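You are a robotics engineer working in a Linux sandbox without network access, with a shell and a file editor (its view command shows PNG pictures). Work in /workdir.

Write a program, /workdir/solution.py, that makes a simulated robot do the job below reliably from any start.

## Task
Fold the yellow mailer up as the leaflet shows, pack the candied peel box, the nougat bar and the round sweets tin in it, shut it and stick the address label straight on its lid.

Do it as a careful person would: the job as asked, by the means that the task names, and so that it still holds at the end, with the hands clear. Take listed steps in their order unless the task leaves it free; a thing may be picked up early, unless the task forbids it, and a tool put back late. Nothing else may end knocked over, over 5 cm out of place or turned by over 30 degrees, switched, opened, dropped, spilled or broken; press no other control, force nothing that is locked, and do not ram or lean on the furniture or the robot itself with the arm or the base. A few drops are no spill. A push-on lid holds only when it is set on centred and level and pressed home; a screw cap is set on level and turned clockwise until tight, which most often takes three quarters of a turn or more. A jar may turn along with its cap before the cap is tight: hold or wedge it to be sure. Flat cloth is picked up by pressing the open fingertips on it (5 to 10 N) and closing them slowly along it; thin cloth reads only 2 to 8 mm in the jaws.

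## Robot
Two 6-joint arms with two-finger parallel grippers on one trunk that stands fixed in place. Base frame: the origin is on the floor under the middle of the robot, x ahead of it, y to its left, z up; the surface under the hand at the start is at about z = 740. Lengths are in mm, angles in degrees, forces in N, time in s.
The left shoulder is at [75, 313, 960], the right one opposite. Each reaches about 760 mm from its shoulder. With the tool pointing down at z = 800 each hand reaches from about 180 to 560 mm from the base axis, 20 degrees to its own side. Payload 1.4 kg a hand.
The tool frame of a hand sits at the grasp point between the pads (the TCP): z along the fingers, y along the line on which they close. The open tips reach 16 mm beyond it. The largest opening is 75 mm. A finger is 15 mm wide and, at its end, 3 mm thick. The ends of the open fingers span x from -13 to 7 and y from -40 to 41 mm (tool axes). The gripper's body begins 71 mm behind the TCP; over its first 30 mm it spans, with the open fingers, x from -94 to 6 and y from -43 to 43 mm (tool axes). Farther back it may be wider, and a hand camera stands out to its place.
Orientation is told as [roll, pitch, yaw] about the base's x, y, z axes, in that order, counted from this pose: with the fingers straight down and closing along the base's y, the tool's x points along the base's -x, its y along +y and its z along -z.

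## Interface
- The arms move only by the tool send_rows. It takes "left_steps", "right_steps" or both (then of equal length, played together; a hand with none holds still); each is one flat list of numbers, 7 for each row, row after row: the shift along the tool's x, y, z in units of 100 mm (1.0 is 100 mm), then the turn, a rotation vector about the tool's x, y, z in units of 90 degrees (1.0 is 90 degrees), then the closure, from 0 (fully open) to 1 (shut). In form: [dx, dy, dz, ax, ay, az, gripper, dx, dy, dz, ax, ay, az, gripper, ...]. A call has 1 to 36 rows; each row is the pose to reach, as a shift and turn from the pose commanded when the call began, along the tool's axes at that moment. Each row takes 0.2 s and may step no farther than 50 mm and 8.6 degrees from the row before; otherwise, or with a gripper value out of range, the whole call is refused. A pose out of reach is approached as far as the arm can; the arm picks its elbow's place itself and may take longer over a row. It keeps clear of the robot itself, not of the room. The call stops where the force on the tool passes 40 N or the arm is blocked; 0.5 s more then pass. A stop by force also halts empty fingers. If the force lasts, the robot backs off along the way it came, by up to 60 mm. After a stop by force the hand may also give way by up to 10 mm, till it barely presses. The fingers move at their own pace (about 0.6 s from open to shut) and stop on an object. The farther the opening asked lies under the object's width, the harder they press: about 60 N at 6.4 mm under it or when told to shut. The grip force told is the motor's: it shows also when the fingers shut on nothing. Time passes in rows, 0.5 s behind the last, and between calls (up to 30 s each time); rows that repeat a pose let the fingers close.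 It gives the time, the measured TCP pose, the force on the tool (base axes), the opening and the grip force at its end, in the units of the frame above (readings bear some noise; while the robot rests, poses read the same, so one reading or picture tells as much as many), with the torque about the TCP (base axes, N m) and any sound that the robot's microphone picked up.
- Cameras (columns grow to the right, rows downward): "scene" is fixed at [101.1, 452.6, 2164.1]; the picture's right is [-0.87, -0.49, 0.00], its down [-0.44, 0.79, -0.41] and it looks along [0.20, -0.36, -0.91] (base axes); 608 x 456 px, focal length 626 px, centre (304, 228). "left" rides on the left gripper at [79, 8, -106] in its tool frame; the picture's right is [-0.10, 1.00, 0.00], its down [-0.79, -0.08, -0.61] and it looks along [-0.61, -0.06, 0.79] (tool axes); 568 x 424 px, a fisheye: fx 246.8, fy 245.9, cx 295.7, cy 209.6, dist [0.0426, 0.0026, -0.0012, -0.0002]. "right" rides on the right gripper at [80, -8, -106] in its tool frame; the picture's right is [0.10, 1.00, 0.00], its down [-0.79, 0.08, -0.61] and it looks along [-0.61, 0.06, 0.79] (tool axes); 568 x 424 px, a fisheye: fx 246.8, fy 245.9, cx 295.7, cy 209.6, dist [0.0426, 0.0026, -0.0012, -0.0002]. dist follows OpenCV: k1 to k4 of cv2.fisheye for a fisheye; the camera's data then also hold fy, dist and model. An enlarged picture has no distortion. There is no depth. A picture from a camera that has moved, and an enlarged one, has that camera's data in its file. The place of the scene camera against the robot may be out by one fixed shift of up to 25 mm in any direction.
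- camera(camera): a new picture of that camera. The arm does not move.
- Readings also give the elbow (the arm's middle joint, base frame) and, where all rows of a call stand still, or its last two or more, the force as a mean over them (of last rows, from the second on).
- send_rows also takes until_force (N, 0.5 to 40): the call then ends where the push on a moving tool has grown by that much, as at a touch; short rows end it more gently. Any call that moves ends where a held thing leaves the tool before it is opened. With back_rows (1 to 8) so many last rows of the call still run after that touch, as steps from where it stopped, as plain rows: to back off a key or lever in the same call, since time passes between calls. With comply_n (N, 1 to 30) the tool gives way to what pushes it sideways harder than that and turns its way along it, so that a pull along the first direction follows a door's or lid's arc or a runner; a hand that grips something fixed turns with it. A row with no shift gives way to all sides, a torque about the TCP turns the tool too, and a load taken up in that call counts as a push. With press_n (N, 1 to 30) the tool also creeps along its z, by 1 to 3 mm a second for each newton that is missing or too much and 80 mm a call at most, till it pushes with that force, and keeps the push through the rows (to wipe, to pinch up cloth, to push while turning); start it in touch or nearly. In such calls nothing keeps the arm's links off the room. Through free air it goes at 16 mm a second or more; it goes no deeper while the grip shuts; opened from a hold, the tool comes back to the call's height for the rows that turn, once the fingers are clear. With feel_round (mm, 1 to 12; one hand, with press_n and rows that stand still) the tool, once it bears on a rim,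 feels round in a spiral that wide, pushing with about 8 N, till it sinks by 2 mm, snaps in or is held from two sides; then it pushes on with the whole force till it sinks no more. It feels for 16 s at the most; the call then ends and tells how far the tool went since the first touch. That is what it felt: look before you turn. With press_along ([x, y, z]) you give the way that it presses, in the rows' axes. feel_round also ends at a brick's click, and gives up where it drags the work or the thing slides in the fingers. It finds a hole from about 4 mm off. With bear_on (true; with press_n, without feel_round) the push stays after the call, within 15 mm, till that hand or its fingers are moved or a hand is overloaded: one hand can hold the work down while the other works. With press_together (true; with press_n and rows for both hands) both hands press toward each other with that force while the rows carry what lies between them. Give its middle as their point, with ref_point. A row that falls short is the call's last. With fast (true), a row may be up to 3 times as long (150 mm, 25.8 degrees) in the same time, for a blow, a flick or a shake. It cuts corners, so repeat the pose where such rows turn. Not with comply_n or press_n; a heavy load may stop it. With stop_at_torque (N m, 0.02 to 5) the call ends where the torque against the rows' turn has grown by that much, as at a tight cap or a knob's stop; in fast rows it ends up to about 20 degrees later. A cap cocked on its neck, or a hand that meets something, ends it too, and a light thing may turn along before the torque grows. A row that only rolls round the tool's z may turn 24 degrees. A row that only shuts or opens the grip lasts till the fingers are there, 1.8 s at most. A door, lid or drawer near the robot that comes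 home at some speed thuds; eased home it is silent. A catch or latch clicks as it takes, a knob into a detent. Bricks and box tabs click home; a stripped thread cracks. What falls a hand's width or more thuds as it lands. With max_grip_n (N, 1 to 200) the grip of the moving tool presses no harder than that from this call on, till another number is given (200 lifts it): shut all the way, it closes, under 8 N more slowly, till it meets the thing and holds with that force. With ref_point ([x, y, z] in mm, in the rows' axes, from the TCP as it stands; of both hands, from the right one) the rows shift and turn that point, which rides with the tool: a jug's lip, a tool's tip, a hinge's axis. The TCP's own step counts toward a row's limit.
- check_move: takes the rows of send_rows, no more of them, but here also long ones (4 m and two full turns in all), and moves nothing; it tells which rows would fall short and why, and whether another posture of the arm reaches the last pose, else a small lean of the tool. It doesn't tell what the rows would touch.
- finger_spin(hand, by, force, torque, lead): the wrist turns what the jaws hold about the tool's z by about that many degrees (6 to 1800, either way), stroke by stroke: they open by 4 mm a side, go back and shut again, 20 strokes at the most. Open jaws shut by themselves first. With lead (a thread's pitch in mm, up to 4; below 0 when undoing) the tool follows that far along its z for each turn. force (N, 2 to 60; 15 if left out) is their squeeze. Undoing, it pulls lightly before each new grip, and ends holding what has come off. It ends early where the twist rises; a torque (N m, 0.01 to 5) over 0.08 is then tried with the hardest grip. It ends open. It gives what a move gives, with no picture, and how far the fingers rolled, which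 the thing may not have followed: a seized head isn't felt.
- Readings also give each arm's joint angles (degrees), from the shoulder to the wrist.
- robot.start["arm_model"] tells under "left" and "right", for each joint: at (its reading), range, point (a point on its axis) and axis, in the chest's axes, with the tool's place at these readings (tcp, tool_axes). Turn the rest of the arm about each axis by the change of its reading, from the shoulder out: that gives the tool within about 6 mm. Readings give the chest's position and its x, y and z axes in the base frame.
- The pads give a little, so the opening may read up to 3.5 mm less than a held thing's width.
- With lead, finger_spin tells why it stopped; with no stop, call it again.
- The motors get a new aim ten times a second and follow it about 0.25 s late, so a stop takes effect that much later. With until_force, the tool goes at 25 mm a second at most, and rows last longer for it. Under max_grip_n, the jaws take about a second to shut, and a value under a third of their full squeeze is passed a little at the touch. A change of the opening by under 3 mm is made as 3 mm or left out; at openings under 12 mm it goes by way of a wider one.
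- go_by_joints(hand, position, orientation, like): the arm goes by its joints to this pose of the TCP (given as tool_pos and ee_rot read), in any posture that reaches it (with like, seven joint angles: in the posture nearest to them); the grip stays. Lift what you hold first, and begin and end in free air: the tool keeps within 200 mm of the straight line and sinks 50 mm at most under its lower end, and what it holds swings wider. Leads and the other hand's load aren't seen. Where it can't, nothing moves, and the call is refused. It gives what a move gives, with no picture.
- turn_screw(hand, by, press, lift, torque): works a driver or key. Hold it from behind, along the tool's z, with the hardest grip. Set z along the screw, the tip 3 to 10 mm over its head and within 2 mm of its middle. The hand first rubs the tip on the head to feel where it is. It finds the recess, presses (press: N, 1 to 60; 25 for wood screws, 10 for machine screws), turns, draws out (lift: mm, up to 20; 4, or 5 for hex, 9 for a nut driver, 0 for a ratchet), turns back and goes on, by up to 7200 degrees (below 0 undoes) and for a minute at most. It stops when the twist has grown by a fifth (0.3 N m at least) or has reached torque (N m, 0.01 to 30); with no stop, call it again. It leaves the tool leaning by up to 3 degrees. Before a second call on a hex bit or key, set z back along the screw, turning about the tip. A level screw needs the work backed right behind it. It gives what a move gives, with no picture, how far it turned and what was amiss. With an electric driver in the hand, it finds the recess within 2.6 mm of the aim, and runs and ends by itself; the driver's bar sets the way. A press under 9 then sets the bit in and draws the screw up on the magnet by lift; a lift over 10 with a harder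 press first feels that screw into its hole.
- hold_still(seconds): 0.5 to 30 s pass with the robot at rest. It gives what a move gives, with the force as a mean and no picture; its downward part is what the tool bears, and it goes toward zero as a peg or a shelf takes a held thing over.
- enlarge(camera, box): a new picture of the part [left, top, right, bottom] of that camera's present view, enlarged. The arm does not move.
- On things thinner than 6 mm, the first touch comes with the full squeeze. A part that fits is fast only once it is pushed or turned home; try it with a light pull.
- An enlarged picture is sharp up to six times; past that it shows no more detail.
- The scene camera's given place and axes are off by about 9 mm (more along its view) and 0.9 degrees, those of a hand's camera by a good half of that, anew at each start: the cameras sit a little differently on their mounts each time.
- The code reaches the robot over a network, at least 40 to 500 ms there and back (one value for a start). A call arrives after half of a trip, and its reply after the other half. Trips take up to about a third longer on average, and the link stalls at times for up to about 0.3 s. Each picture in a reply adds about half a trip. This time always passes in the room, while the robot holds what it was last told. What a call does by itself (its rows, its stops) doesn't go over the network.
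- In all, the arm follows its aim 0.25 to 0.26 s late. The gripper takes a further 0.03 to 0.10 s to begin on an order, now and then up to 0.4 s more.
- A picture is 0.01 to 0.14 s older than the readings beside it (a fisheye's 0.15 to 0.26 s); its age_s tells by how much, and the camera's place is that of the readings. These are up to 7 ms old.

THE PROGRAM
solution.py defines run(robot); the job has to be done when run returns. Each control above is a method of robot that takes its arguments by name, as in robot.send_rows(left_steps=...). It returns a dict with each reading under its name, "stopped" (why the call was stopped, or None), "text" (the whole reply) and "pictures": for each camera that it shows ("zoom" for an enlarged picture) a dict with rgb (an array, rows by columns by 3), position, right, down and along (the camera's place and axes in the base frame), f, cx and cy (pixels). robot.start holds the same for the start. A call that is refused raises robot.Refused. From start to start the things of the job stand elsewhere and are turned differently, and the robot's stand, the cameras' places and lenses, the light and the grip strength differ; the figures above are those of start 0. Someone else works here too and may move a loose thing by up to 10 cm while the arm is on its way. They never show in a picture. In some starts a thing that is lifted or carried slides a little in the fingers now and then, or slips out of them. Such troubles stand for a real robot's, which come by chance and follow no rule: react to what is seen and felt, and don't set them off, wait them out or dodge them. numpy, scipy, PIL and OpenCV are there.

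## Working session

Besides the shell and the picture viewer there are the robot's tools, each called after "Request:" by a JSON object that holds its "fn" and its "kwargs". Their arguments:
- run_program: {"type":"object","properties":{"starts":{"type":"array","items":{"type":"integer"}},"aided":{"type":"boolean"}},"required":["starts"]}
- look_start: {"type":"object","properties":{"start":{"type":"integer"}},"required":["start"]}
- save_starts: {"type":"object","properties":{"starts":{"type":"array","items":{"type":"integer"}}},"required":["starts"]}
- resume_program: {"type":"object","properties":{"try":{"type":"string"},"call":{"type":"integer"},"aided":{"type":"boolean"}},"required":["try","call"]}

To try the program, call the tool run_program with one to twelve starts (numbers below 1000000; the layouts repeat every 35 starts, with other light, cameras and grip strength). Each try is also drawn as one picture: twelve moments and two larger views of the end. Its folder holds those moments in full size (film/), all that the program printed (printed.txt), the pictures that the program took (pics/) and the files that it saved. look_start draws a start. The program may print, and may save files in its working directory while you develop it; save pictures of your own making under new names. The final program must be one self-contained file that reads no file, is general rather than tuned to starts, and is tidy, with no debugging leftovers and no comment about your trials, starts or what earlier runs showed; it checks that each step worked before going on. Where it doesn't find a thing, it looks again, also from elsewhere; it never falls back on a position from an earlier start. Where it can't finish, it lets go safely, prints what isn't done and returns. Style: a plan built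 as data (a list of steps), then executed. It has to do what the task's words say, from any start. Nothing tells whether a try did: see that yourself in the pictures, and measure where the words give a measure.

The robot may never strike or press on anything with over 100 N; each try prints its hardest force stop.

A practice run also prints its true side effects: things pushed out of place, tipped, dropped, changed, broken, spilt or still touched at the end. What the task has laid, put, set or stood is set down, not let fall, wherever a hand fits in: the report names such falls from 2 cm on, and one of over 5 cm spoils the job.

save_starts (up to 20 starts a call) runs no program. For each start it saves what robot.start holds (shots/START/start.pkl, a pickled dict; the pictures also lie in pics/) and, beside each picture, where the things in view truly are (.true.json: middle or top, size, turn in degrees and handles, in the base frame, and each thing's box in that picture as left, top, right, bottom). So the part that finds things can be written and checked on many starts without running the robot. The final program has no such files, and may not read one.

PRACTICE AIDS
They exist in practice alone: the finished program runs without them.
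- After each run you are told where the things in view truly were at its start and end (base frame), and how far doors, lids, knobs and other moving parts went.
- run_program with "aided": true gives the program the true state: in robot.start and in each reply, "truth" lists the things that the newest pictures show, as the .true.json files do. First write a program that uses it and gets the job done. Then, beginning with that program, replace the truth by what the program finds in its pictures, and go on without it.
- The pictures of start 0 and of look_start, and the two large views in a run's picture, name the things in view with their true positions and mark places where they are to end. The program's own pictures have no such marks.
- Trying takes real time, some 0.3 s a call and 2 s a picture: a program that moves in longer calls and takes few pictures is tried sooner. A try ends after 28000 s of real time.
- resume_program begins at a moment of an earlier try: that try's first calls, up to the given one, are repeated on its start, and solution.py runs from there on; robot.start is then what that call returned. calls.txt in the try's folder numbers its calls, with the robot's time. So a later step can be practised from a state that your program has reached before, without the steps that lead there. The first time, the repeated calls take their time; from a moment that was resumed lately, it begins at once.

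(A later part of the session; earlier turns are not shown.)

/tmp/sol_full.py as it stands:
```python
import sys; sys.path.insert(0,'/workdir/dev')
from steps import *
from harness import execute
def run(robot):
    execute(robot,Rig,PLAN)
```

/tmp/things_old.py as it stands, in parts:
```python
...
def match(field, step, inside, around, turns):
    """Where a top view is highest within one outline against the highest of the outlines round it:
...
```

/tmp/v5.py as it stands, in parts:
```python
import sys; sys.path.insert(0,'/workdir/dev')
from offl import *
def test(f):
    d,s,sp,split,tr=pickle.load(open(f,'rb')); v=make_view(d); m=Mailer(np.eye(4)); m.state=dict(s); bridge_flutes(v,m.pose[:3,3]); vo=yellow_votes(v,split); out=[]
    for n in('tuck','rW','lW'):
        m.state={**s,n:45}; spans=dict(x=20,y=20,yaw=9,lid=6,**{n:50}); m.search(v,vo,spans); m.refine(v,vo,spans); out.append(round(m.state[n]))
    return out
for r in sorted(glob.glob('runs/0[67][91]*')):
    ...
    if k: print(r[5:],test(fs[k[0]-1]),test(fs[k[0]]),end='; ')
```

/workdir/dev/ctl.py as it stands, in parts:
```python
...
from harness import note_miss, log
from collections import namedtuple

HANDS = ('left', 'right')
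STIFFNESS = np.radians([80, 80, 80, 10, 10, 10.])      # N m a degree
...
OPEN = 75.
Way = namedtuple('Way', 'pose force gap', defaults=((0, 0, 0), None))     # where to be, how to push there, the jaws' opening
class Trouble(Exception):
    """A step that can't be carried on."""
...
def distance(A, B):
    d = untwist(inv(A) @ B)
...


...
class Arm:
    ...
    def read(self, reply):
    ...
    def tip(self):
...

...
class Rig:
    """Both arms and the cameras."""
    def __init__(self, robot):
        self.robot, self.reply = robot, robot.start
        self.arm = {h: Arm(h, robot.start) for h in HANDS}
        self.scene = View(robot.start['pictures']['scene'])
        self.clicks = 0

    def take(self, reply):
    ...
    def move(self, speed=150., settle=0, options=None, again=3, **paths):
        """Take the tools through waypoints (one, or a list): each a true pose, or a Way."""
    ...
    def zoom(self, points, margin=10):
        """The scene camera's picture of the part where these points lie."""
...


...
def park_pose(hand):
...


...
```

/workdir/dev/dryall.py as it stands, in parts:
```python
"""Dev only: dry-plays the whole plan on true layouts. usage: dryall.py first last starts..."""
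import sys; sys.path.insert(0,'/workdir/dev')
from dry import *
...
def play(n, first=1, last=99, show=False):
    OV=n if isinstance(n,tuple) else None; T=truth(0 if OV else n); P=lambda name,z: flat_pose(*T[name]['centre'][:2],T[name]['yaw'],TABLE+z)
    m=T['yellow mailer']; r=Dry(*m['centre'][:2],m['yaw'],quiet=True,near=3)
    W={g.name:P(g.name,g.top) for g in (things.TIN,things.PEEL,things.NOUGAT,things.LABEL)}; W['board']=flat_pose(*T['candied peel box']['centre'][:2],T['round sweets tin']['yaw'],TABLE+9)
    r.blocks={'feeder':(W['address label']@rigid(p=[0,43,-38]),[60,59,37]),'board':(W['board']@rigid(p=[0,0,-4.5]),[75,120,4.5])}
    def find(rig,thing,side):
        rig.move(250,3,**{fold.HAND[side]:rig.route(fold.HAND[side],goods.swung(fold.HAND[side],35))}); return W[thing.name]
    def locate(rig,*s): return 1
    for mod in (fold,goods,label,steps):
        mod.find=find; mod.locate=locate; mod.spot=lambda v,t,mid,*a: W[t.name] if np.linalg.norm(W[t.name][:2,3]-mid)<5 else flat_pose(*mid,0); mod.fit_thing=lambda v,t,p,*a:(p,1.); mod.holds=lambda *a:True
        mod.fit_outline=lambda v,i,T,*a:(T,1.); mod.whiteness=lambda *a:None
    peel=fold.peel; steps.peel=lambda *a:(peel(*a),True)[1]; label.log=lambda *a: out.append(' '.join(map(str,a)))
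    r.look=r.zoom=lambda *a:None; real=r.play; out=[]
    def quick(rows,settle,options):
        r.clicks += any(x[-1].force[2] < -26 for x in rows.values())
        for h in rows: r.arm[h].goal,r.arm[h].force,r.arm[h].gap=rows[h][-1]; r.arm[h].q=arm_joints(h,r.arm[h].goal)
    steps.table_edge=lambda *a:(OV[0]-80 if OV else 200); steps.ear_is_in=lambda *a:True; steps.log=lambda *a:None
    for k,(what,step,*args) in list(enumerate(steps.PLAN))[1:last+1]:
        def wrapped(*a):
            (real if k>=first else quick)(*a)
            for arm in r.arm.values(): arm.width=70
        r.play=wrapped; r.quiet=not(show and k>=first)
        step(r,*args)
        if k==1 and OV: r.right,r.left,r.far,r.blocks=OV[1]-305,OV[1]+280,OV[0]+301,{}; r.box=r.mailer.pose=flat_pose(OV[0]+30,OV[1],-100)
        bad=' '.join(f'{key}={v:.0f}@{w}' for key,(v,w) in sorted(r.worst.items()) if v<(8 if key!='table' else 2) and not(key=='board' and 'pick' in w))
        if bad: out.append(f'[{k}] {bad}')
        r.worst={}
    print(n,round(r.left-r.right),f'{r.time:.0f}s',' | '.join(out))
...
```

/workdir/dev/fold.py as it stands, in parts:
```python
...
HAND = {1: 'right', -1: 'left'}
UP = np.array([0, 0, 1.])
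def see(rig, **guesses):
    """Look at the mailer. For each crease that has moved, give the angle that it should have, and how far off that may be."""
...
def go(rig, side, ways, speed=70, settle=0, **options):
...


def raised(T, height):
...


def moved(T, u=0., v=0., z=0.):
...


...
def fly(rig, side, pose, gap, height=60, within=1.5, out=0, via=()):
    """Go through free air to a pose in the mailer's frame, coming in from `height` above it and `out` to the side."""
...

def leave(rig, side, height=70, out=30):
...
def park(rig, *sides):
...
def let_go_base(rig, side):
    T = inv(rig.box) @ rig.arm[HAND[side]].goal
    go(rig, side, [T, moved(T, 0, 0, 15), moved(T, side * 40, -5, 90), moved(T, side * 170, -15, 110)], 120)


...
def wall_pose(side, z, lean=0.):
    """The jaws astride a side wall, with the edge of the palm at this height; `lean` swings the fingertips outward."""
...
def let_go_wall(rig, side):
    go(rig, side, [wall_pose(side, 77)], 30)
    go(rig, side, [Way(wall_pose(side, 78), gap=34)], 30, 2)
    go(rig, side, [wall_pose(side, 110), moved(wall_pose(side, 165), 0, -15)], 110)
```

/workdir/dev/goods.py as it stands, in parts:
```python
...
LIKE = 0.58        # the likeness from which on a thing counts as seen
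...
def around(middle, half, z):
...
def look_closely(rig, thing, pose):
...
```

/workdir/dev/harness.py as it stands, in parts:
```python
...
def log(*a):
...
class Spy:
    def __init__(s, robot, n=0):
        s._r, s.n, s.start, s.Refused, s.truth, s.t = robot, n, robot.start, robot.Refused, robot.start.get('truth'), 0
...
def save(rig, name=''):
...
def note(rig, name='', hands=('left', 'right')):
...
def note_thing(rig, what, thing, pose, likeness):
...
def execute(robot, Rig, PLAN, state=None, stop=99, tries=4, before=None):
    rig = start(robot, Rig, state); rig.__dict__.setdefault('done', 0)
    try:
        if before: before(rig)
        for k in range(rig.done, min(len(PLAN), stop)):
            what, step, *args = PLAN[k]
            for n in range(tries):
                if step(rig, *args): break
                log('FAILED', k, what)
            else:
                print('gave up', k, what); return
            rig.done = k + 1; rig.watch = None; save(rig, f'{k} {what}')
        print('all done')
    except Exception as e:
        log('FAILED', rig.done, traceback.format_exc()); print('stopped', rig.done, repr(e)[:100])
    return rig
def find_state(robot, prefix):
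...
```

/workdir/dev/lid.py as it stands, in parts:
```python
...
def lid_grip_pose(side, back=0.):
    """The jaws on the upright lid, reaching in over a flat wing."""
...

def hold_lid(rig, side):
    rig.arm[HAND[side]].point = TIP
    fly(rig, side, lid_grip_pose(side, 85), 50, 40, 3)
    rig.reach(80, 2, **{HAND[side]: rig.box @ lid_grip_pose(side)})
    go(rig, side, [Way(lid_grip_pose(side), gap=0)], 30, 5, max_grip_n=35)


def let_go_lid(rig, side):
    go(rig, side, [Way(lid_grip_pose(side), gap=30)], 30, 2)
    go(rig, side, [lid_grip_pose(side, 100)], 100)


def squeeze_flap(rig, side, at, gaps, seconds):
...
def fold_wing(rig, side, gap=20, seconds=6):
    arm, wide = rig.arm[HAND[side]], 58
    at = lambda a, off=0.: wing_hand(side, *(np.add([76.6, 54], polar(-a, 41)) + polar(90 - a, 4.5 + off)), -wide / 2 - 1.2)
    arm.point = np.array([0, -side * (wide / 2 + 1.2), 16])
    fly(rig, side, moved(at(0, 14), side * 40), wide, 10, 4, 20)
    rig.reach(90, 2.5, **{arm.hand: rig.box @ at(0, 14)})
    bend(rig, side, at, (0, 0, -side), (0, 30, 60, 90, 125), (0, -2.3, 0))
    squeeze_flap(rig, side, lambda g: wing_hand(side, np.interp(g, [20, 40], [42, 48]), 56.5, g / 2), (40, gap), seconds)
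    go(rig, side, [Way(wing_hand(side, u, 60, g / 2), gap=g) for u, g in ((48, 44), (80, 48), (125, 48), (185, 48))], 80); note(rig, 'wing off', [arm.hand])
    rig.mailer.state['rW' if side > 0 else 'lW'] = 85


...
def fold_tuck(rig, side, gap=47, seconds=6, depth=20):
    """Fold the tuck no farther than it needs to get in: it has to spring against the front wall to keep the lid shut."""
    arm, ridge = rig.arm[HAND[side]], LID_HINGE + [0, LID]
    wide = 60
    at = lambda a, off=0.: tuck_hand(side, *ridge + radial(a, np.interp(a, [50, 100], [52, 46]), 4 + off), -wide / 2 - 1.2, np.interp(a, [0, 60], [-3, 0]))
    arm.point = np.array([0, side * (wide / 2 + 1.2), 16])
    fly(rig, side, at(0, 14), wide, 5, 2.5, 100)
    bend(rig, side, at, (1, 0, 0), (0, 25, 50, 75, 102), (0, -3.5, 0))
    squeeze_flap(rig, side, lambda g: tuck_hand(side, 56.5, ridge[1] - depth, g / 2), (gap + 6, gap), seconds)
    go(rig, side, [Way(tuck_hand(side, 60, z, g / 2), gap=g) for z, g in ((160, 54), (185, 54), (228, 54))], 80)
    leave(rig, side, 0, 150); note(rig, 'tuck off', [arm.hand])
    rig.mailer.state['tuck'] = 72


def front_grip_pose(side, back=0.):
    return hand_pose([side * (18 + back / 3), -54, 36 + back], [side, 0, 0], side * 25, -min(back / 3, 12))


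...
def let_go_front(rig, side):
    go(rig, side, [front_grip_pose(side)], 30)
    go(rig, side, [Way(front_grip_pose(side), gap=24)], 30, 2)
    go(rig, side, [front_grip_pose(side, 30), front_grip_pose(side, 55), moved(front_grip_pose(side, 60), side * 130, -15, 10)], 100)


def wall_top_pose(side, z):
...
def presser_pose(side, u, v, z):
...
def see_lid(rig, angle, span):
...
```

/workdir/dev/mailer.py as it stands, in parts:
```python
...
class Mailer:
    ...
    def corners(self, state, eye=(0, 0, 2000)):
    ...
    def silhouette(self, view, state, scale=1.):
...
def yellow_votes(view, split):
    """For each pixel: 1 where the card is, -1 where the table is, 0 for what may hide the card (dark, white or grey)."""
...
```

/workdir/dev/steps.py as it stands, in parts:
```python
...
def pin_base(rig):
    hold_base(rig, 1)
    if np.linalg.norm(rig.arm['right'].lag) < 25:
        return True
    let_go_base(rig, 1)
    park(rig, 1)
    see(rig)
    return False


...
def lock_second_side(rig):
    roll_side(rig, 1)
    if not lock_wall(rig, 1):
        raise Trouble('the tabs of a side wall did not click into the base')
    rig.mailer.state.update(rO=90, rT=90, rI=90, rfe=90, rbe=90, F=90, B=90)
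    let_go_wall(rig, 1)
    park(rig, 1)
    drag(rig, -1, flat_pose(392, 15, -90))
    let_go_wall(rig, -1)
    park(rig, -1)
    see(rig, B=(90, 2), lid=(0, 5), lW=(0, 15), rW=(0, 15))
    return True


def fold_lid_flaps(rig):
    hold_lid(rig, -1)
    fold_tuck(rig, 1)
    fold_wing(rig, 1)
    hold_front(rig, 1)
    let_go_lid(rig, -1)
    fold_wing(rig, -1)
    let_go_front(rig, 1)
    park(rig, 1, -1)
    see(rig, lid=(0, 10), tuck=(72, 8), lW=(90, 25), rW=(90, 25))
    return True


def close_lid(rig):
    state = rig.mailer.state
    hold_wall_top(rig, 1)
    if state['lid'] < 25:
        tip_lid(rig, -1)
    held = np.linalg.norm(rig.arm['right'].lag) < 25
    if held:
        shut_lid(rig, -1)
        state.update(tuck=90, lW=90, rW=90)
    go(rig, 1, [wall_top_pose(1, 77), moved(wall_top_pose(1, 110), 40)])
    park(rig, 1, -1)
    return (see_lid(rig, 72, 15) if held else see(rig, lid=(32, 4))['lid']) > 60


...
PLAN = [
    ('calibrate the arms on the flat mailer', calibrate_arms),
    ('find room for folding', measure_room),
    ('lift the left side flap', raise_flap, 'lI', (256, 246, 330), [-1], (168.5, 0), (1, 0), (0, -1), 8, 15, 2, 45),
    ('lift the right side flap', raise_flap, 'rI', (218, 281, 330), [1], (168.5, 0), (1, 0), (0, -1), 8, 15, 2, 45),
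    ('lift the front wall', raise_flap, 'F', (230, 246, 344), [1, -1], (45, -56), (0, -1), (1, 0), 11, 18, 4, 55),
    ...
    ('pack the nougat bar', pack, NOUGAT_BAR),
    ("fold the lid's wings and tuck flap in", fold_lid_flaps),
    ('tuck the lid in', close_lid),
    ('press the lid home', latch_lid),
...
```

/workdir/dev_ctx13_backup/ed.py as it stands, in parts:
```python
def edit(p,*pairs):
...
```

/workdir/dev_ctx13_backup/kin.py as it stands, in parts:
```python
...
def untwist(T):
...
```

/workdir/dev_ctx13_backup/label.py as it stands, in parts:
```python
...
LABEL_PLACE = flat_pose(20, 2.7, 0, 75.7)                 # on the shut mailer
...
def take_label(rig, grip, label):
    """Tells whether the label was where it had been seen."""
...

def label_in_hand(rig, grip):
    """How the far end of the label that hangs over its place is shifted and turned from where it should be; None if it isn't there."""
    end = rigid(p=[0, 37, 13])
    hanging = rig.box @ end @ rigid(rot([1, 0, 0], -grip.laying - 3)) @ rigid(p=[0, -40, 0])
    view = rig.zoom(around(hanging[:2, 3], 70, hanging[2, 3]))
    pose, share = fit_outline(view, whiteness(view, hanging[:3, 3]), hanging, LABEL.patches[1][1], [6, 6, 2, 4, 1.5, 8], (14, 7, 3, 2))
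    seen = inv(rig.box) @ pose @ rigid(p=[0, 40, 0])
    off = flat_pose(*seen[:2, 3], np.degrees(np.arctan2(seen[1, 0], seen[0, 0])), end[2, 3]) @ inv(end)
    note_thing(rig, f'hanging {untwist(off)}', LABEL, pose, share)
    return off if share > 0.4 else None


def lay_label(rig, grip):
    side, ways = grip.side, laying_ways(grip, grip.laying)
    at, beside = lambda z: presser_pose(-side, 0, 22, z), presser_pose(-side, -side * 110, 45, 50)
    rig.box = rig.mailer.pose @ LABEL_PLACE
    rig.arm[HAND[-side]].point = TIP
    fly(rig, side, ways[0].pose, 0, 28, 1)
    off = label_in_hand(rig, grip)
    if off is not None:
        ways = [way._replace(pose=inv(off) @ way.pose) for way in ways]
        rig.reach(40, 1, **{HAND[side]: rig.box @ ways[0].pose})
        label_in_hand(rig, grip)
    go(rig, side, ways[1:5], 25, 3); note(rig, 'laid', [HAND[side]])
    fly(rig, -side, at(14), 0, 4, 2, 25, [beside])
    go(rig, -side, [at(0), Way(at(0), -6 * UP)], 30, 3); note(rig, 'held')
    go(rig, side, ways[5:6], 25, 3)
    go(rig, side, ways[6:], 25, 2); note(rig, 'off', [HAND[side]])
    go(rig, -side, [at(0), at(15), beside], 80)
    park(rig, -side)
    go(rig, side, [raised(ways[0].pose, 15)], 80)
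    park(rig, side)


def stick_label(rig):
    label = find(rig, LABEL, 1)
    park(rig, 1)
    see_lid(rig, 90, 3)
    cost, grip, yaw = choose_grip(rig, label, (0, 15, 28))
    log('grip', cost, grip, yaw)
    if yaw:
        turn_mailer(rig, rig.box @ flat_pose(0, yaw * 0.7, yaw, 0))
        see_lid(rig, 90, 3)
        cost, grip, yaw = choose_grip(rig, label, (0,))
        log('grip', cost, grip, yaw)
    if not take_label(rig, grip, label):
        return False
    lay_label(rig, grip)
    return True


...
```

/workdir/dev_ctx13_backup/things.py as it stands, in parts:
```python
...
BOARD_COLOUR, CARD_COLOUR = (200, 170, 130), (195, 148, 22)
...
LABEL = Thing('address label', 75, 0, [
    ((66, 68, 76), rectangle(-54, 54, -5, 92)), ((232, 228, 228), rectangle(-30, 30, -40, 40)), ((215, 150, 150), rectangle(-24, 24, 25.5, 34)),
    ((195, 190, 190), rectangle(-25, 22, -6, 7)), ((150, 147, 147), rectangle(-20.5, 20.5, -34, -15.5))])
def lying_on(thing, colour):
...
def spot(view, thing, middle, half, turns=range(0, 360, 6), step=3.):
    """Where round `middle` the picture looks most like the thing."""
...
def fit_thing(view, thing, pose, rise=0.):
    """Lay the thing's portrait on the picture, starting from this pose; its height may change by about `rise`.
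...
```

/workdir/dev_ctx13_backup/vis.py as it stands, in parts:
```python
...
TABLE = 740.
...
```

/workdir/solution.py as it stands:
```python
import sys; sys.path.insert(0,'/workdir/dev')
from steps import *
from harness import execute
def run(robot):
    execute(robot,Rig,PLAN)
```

```bash
cd /workdir; sed -i "s/n:45}/n:72 if n=='tuck' else 88}/; s/{n:50}/{n:72 if n=='tuck' else 88}/" /tmp/v5.py; python3 /tmp/v5.py 2>&1 | tail -3; cat dev/things.py | sed -n '1,50p' | cut -c1-160
```

```text
061_start2 [41, -1, 3] [91, 92, 100]; 069_start0 [42, 1, 2] [75, 93, 84]; 069_start1 [-1, 2, 3] [72, 203, 97]; 069_start12 [39, 1, 2] [71, 89, 134]; 069_start3 [41, 1, 1] [66, 150, 93]; 069_start5 [-1, 1, 3] [53, 86, 137]; 069_start6 [3, 2, 3] [79, 194, 104]; 069_start9 [3, 1, 1] [77, 64, 90]; 071_start10 [-17, 1, 2] [72, 90, 113]; 071_start13 [-1, 1, 3] [72, 88, 123]; 071_start14 [40, 1, 3] [64, 93, 186]; 071_start7 [-1, 3, 2] [163, 91, 97]; from mailer import *


def circle(u, v, radius):
    turns = np.linspace(0, 2 * np.pi, 24, endpoint=False)
    return np.c_[u + radius * np.cos(turns), v + radius * np.sin(turns)]


# How a thing looks from above: patches of colour, each painted over those before it. The first is its surroundings, the second its
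# outline, and a patch without a colour may look anyhow. `top` is its height over the table, `depth` that of its sides.
Thing = namedtuple('Thing', 'name top depth patches')
BOARD_COLOUR, CARD_COLOUR = (200, 170, 130), (195, 148, 22)
NOUGAT = Thing('nougat bar', 26, 17, [
    (BOARD_COLOUR, rectangle(-59, 59, -26, 26)), ((228, 215, 198), rectangle(-50, 50, -17, 17)), ((55, 130, 50), rectangle(-50, -34.7, -17, 17)),
    ((228, 215, 105), circle(-42.3, 0, 5.5)), ((190, 160, 142), rectangle(-22.5, 38, -1.3, 10)), ((195, 183, 165), rectangle(-12, 27, -12, -6))])
PEEL = Thing('candied peel box', 26, 17, [
    (BOARD_COLOUR, rectangle(-47, 47, -34, 34)), ((52, 122, 62), rectangle(-38, 38, -25, 25)), ((110, 160, 90), rectangle(-33, -10, -8, 11)),
    ((228, 195, 45), circle(-17.4, -3.5, 7.5)), ((135, 172, 135), rectangle(-5, 34, 0, 10)), ((100, 152, 105), rectangle(2, 27, -10, -5))])
TIN = Thing('round sweets tin', 26, 17, [
    (BOARD_COLOUR, circle(0, 0, 35.5)), ((190, 36, 34), circle(0, 0, 26.5)), ((228, 205, 105), circle(0, 5.7, 11.4)),
    ((212, 125, 118), rectangle(-15, 15, -16.7, -10.5))])
BOARD = Thing('board', 9, 9, [
    ((175, 130, 85), rectangle(-91, 91, -136, 136)), (BOARD_COLOUR, rectangle(-75, 75, -120, 120)), (None, rectangle(-57, 57, -110, 104))])
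LABEL = Thing('address label', 75, 0, [
    ((66, 68, 76), rectangle(-54, 54, -5, 92)), ((232, 228, 228), rectangle(-30, 30, -40, 40)), ((215, 150, 150), rectangle(-24, 24, 25.5, 34)),
    ((195, 190, 190), rectangle(-25, 22, -6, 7)), ((150, 147, 147), rectangle(-20.5, 20.5, -34, -15.5))])


def lying_on(thing, colour):
    outline = thing.patches[1][1]
    return thing._replace(patches=[(colour, outline * (1 + 5 / np.abs(outline).max(0))), *thing.patches[1:]])


def tones(rgb):
    """Colours as ratios, which light and a camera's cast only shift."""
    r, g, b = np.moveaxis(np.log(np.asarray(rgb, np.float32) + 20), -1, 0)
    return np.stack([r - g, b - g, 0.6 * g], -1)


def portrait(thing, step, turn=0., eye=(0, 0, 1)):
    """The thing's top as a picture, and which of its pixels count: not those in which an eye over there sees its sides."""
    size = int(max(np.linalg.norm(outline, axis=1).max() for _, outline in thing.patches) / step) + 1
    outline = thing.patches[1][1]
    sides = cv2.convexHull(np.vstack([outline, outline + thing.depth * np.array(eye[:2]) / eye[2]]).astype(np.float32))[:, 0]
    picture, counts = np.full((6 * size + 3, 6 * size + 3, 3), thing.patches[0][0], np.float32), np.zeros((6 * size + 3,) * 2, np.float32)
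    for k, (colour, patch) in enumerate([thing.patches[0], (thing.patches[1][0], sides), *thing.patches[1:]]):
        corners = [np.round((patch @ rot([0, 0, 1], turn)[:2, :2].T * 3 / step + 3 * size + 1) * 16).astype(np.int32)]
        cv2.fillPoly(counts, corners, float(bool(colour) and k != 1), shift=4)
        cv2.fillPoly(picture, corners, colour or thing.patches[1][0], shift=4)
    picture, counts = (cv2.resize(x, None, fx=1 / 3, fy=1 / 3, interpolation=cv2.INTER_AREA) for x in (picture, counts))
```

```bash
cd /workdir; cat > /tmp/e4.py <<'EOF'
import sys; sys.path.insert(0,'/workdir/dev')
from ed import edit
edit('lid.py',
("def hold_lid(rig, side):\n",'''def has_card(rig, side):
    return 1.2 < rig.arm[HAND[side]].width < 8


def hold_lid(rig, side):
'''),
("    go(rig, side, [lid_grip_pose(side, 100)], 100)\n","    go(rig, side, [lid_grip_pose(side, 100)], 100)\n    park(rig, side)\n"),
("moved(front_grip_pose(side, 60), side * 130, -15, 10)], 100)\n","moved(front_grip_pose(side, 60), side * 130, -15, 10)], 100)\n    park(rig, side)\n"),
("    rig.mailer.state['rW' if side > 0 else 'lW'] = 85\n",""),
("    rig.mailer.state['tuck'] = 72\n",""),
("def front_grip_pose(",'''def sticks_out(rig, flap, angle):
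    """Whether there is card where only this flap would be if it lay flat, rather than folded to that angle."""
    box = rig.mailer
    flat, folded = {**box.state, flap: 0}, {**box.state, flap: angle}
    view = rig.zoom(np.vstack(box.corners(flat)))
    votes = yellow_votes(view, rig.split)[box.silhouette(view, flat) > cv2.dilate(box.silhouette(view, folded), np.ones((15, 15)))]
    log('sticks', flap, np.sum(votes > 0), np.sum(votes < 0))
    return np.sum(votes > 0) > 2 * np.sum(votes < 0) + 150


def front_grip_pose('''))
edit('fold.py',("moved(T, side * 170, -15, 110)], 120)\n","moved(T, side * 150, -20, 110)], 120)\n    park(rig, side)\n"),
("moved(wall_pose(side, 165), 0, -15)], 110)","moved(wall_pose(side, 165), 0, -15)], 110)\n    park(rig, side)"))
edit('label.py',
(("def lay_label(","    side, ways = "),'def lay_label(rig, grip, feeder):\n    """Tells whether there was a label to lay."""\n'),
("        label_in_hand(rig, grip)\n    go(rig, side, ways[1:5]","""    elif look_closely(rig, LABEL, feeder)[1] > LIKE + 0.15:
        leave(rig, side, 40, 0)
        park(rig, side)
        return False
    go(rig, side, ways[1:5]"""),
("    go(rig, side, [raised(ways[0].pose, 15)], 80)\n    park(rig, side)\n","    go(rig, side, [raised(ways[0].pose, 15)], 80)\n    park(rig, side)\n    return True\n"),
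(("    if not take_label(",None),
'''    return take_label(rig, grip, label) and lay_label(rig, grip, label)


def label_on_lid(rig):
    if see_lid(rig, 90, 3) < 83:
        raise Trouble('the lid has come open')
    place, thing = rig.box @ LABEL_PLACE, lying_on(LABEL, CARD_COLOUR)
    view = rig.zoom(around(rig.box[:2, 3], 115, place[2, 3]))
    label, likeness = fit_thing(view, thing, spot(view, thing, rig.box[:2, 3], 115))
    note_thing(rig, f'stuck {untwist(inv(place) @ label)}', LABEL, label, likeness)
    if likeness < LIKE:
        raise Trouble('the label is not to be seen on the lid')
    return label


def press_label(rig):
    rig.box = label_on_lid(rig)
    at = lambda v, z: presser_pose(-1, 0, v, z)
    fly(rig, -1, at(30, 14), 0, 40, 2)
    for v in (30, 10, -10, -30):
        go(rig, -1, [at(v, 14)], 50, 1)
        go(rig, -1, [at(v, 0), Way(at(v, 0), -6 * UP)], 30, 4); note(rig, f'press {v}', ['left'])
        go(rig, -1, [at(v, 0), at(v, 14)], 50)
    leave(rig, -1, 50, 60)
    park(rig, -1)
    if abs(untwist(inv(label_on_lid(rig)) @ rig.box)[5]) > 10:
        raise Trouble('the label is not straight')
    return True
'''))
edit('steps.py',
("    let_go_base(rig, 1)\n    park(rig, 1)\n    see(rig)","    let_go_base(rig, 1)\n    see(rig)"),
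("    let_go_base(rig, 1)\n    park(rig, 1)\n","    let_go_base(rig, 1)\n"),
("    let_go_wall(rig, 1)\n    park(rig, 1)\n","    let_go_wall(rig, 1)\n"),
("    let_go_wall(rig, -1)\n    park(rig, -1)\n","    let_go_wall(rig, -1)\n"),
(("def fold_lid_flaps","def close_lid"),
'''def take_hold(rig, side, hold, release):
    hold(rig, side)
    if has_card(rig, side):
        return True
    release(rig, side)
    see(rig, lid=(0, 8))
    return False


def turn_flap_in(rig, side, fold, flap, angle):
    fold(rig, side)
    park(rig, side)
    if sticks_out(rig, flap, angle):
        return False
    rig.mailer.state[flap] = angle
    return True


def give_up_hold(rig, side, release):
    release(rig, side)
    if see(rig, lid=(0, 10), tuck=(72, 8), lW=(None, 15), rW=(None, 15))['x'] < rig.near + 40:
        raise Trouble("the mailer has come too near to the table's edge")
    return True


'''),
("""    ("fold the lid's wings and tuck flap in", fold_lid_flaps),\n""",
"""    ('hold the lid upright', take_hold, -1, hold_lid, let_go_lid),
    ('fold the tuck flap in', turn_flap_in, 1, fold_tuck, 'tuck', 72),
    ("fold the lid's right wing in", turn_flap_in, 1, fold_wing, 'rW', 88),
    ('hold the front wall', take_hold, 1, hold_front, let_go_front),
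    ('let go of the lid', give_up_hold, -1, let_go_lid),
    ("fold the lid's left wing in", turn_flap_in, -1, fold_wing, 'lW', 88),
    ('let go of the front wall', give_up_hold, 1, let_go_front),
"""))
open('/workdir/dev/steps.py','a').write('''

def let_go(rig):
    """Ease off, set down what a hand carries, open the jaws and draw the hands clear."""
    for side, hand in HAND.items():
        arm = rig.arm[hand]
        with suppress(Trouble, rig.robot.Refused):
            rig.move(40, 1, **{hand: arm.pose})
            if arm.gap == 0 and arm.width > 25:
                rig.move(25, 0, {'until_force': 12}, **{hand: raised(arm.goal, TABLE + 7 - arm.tip[2])})
            rig.move(40, 3, **{hand: Way(arm.goal, gap=min(arm.width + 12, OPEN))})
            rig.move(70, **{hand: raised(arm.goal, max(TABLE + 120 - arm.tip[2], 10))})
        with suppress(Trouble, rig.robot.Refused):
            park(rig, side)


def carry_out(rig, step, args, tries=4):
    """Try a step till it tells that it worked. After trouble, only a step that begins with both hands free can be begun anew."""
    free = all(distance(arm.goal, park_pose(hand))[0] < 20 for hand, arm in rig.arm.items())
    for left in reversed(range(tries)):
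        try:
            if step(rig, *args):
                return
            log('FAILED', step.__name__)
        except (Trouble, rig.robot.Refused):
            log('FAILED', __import__('traceback').format_exc())
            if not (free and left):
                raise
            let_go(rig)
            if rig.mailer:
                see(rig)
    raise Trouble(f'it did not work in {tries} tries')


def run(robot):
    rig = Rig(robot)
    for done, (what, step, *args) in enumerate(PLAN):
        try:
            carry_out(rig, step, args)
        except (Trouble, robot.Refused) as why:
            let_go(rig)
            print(f'Could not {what}: {why}.', 'Not done:', '; '.join(what for what, *_ in PLAN[done:]))
            return
    print('The mailer is folded, packed, shut and labelled.')
''')
edit('ctl.py',("from collections import namedtuple\n","from collections import namedtuple\nfrom contextlib import suppress\n"),
("        self.clicks = 0\n",'''        self.clicks, self.why = 0, ''
        self.mailer = self.split = None                             # what is known of the mailer, and of its colour
        self.box = None                                             # the frame in which the hands work: mostly the mailer's
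        self.left = self.right = self.near = self.far = None        # the room for folding
'''))
edit('harness.py',(("            for n in range(tries):","            rig.done = k + 1"),"            import steps; steps.carry_out(rig, step, args, tries)\n"),
("print('stopped', rig.done, repr(e)[:100])\n","print('stopped', rig.done, repr(e)[:100]); save(rig, 'stopped'); import steps; steps.let_go(rig)\n"))
edit('dryall.py',("steps.ear_is_in=","steps.has_card=lambda *a:True; steps.sticks_out=lambda *a:False; label.label_on_lid=lambda rig:setattr(rig,'box',rig.mailer.pose) or rig.box@label.LABEL_PLACE; steps.ear_is_in="))
EOF
python3 /tmp/e4.py && seq 0 19 | xargs -P 8 -n 1 python3 dev/dryall.py 2 40 2>&1 | sort -n | sed 's/grip [^|]*|* *//g' | cut -c1-200; grep -n "def spot" -A8 dev/things.py | cut -c1-170; grep -n "def fit_thing" -A3 dev/things.py | cut -c1-170
```

```text
0 609 982s [4] mr=7@peel:156 | 
1 568 965s [29] feeder=7@take_label:73 mr=7@travel:44
2 558 980s [4] mr=7@peel:156 | 
3 578 966s 
4 610 1013s [7] ml=7@push_away:224 | [12] ml=2@set_upright:285 | [29] feeder=5@take_label:73
5 554 978s 
6 575 979s 
7 599 986s 
8 546 1022s 
9 528 1024s [4] ml=8@peel:156 | 
10 569 983s 
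11 620 988s [4] ml=7@peel:156 | 
12 533 1018s [2] ml=7@peel:156 | 
13 574 963s [29] feeder=2@take_label:73 mr=7@travel:44
14 556 964s [4] mr=8@peel:156 | [29] feeder=5@take_label:73
15 548 961s [3] feeder=8@peel:146 | [29] mr=7@travel:44
16 604 986s [29] feeder=3@take_label:72 mr=5@take_label:72
17 540 1026s [29] feeder=7@take_label:73 mr=7@travel:44
18 609 979s 
19 578 964s [29] mr=7@travel:44
54:def spot(view, thing, middle, half, turns=range(0, 360, 6), step=3.):
55-    """Where round `middle` the picture looks most like the thing."""
56-    plane = flat_pose(*middle, 0, TABLE + thing.top)
57-    field, best = tones(top_view(view, blurred(view, plane[:3, 3], 0.5 * step), plane, (half, half), step)), (-np.inf,)
58-    for turn in turns:
59-        model, counts = portrait(thing, step, turn, (view.pose[:3, 3] - plane[:3, 3]) @ rot([0, 0, 1], turn))
60-        counts /= counts.sum()
61-        model -= np.tensordot(counts, model, 2)
62-        shared = sum(cv2.filter2D(field[..., c], -1, counts * model[..., c]) for c in range(3))
73:def fit_thing(view, thing, pose, rise=0.):
74-    """Lay the thing's portrait on the picture, starting from this pose; its height may change by about `rise`.
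75-    Gives the pose of its top and the likeness, which is 1 at best."""
76-    for step in (3., 1.2):
```

```bash
cd /workdir; cat > dev/build.py <<'EOF'
"""Dev only: assembles the self-contained program into /workdir/final.py."""
import re, ast
PARTS = [('kin', 'Geometry and the arms\' kinematics'), ('vis', 'Pictures, and the flat blank in them'), ('ctl', 'Moving the soft arms, and calibrating them'),
         ('mailer', 'Seeing the mailer as it is folded'), ('things', 'Seeing the goods and the label'), ('fold', 'Folding the tray'), ('goods', 'Packing'),
         ('lid', 'Shutting the lid'), ('label', 'Labelling'), ('steps', 'The plan')]
HEAD = '''"""Fold the yellow mailer, pack the three goods, shut the lid and stick the address label on it.

The job is the list PLAN at the end of this file. Each step tells whether it worked, and is tried again where it did not.
Places on the mailer are told in its own frame: u to the right, v away from the robot and z up, from the middle of its base.
`side` is 1 for the right hand or half, and -1 for the left. Lengths are in mm, angles in degrees and forces in N.
"""
import re
from collections import namedtuple
from contextlib import suppress

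import cv2
import numpy as np
from scipy.optimize import least_squares
from scipy.spatial.transform import Rotation as Rot
'''
out = HEAD
for name, title in PARTS:
    lines = []
    for l in open(f'/workdir/dev/{name}.py').read().split('\n'):
        if re.match(r'(from|import) ', l) or re.match(r'\s*(note\w*|log)\(|\s*rig\.(debug|view) =', l): continue
        lines.append(re.sub(r'; note\(.*$', '', l))
    out += f'\n\n# ---- {title} ----\n\n' + '\n'.join(lines).strip('\n') + '\n'
open('/workdir/final.py', 'w').write(out)
tree = ast.parse(out)
used = [n.id for n in ast.walk(tree) if isinstance(n, ast.Name) and isinstance(n.ctx, ast.Load)] + [n.attr for n in ast.walk(tree) if isinstance(n, ast.Attribute) and isinstance(n.ctx, ast.Load)]
tops = [n.name for n in tree.body if isinstance(n, (ast.FunctionDef, ast.ClassDef))] + [t.id for n in tree.body if isinstance(n, ast.Assign) for x in n.targets for t in ast.walk(x) if isinstance(t, ast.Name)]
print('lines', out.count('\n'), 'long', sum(len(l) > 150 for l in out.split('\n')), 'twice', {t for t in tops if tops.count(t) > 1})
print('unused', [n for n in tops + [n.name for n in ast.walk(tree) if isinstance(n, ast.FunctionDef)] if n not in used and n not in ('run', '__init__')])
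import builtins
for f in ast.walk(tree):
    if isinstance(f, ast.FunctionDef):
        st = {n.id for n in ast.walk(f) if isinstance(n, ast.Name) and isinstance(n.ctx, ast.Store)} | {a.arg for a in f.args.args}
        ld = {n.id for n in ast.walk(f) if isinstance(n, ast.Name) and isinstance(n.ctx, ast.Load)}
        if st - ld - {'_', 'self'}: print(' idle', f.name, st - ld - {'_', 'self'})
known = {n.id for n in ast.walk(tree) if isinstance(n, ast.Name) and isinstance(n.ctx, ast.Store)} | {n.arg for n in ast.walk(tree) if isinstance(n, ast.arg)} | {n.name for n in ast.walk(tree) if isinstance(n, (ast.FunctionDef, ast.ClassDef, ast.ExceptHandler))} | set(dir(builtins)) | {a.asname or a.name for a in ast.walk(tree) if isinstance(a, ast.alias)}
print('unknown', {n.id for n in ast.walk(tree) if isinstance(n, ast.Name)} - known)
EOF
python3 dev/build.py; grep -h "^from\|^import" dev/{kin,vis,things}.py; cp /tmp/sol_full.py solution.py
```

```text
lines 2031 long 11 twice set()
unused ['R2rpy', 'joint_margin', 'R2rpy', 'joint_margin']
 idle fingertips {'px', 'count'}
 idle survey {'score'}
 idle squeeze_flap {'arm'}
 idle stick_label {'cost'}
unknown set()
import numpy as np, cv2
from scipy.spatial.transform import Rotation as Rot
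from scipy.optimize import least_squares
from kin import *
from mailer import *
```

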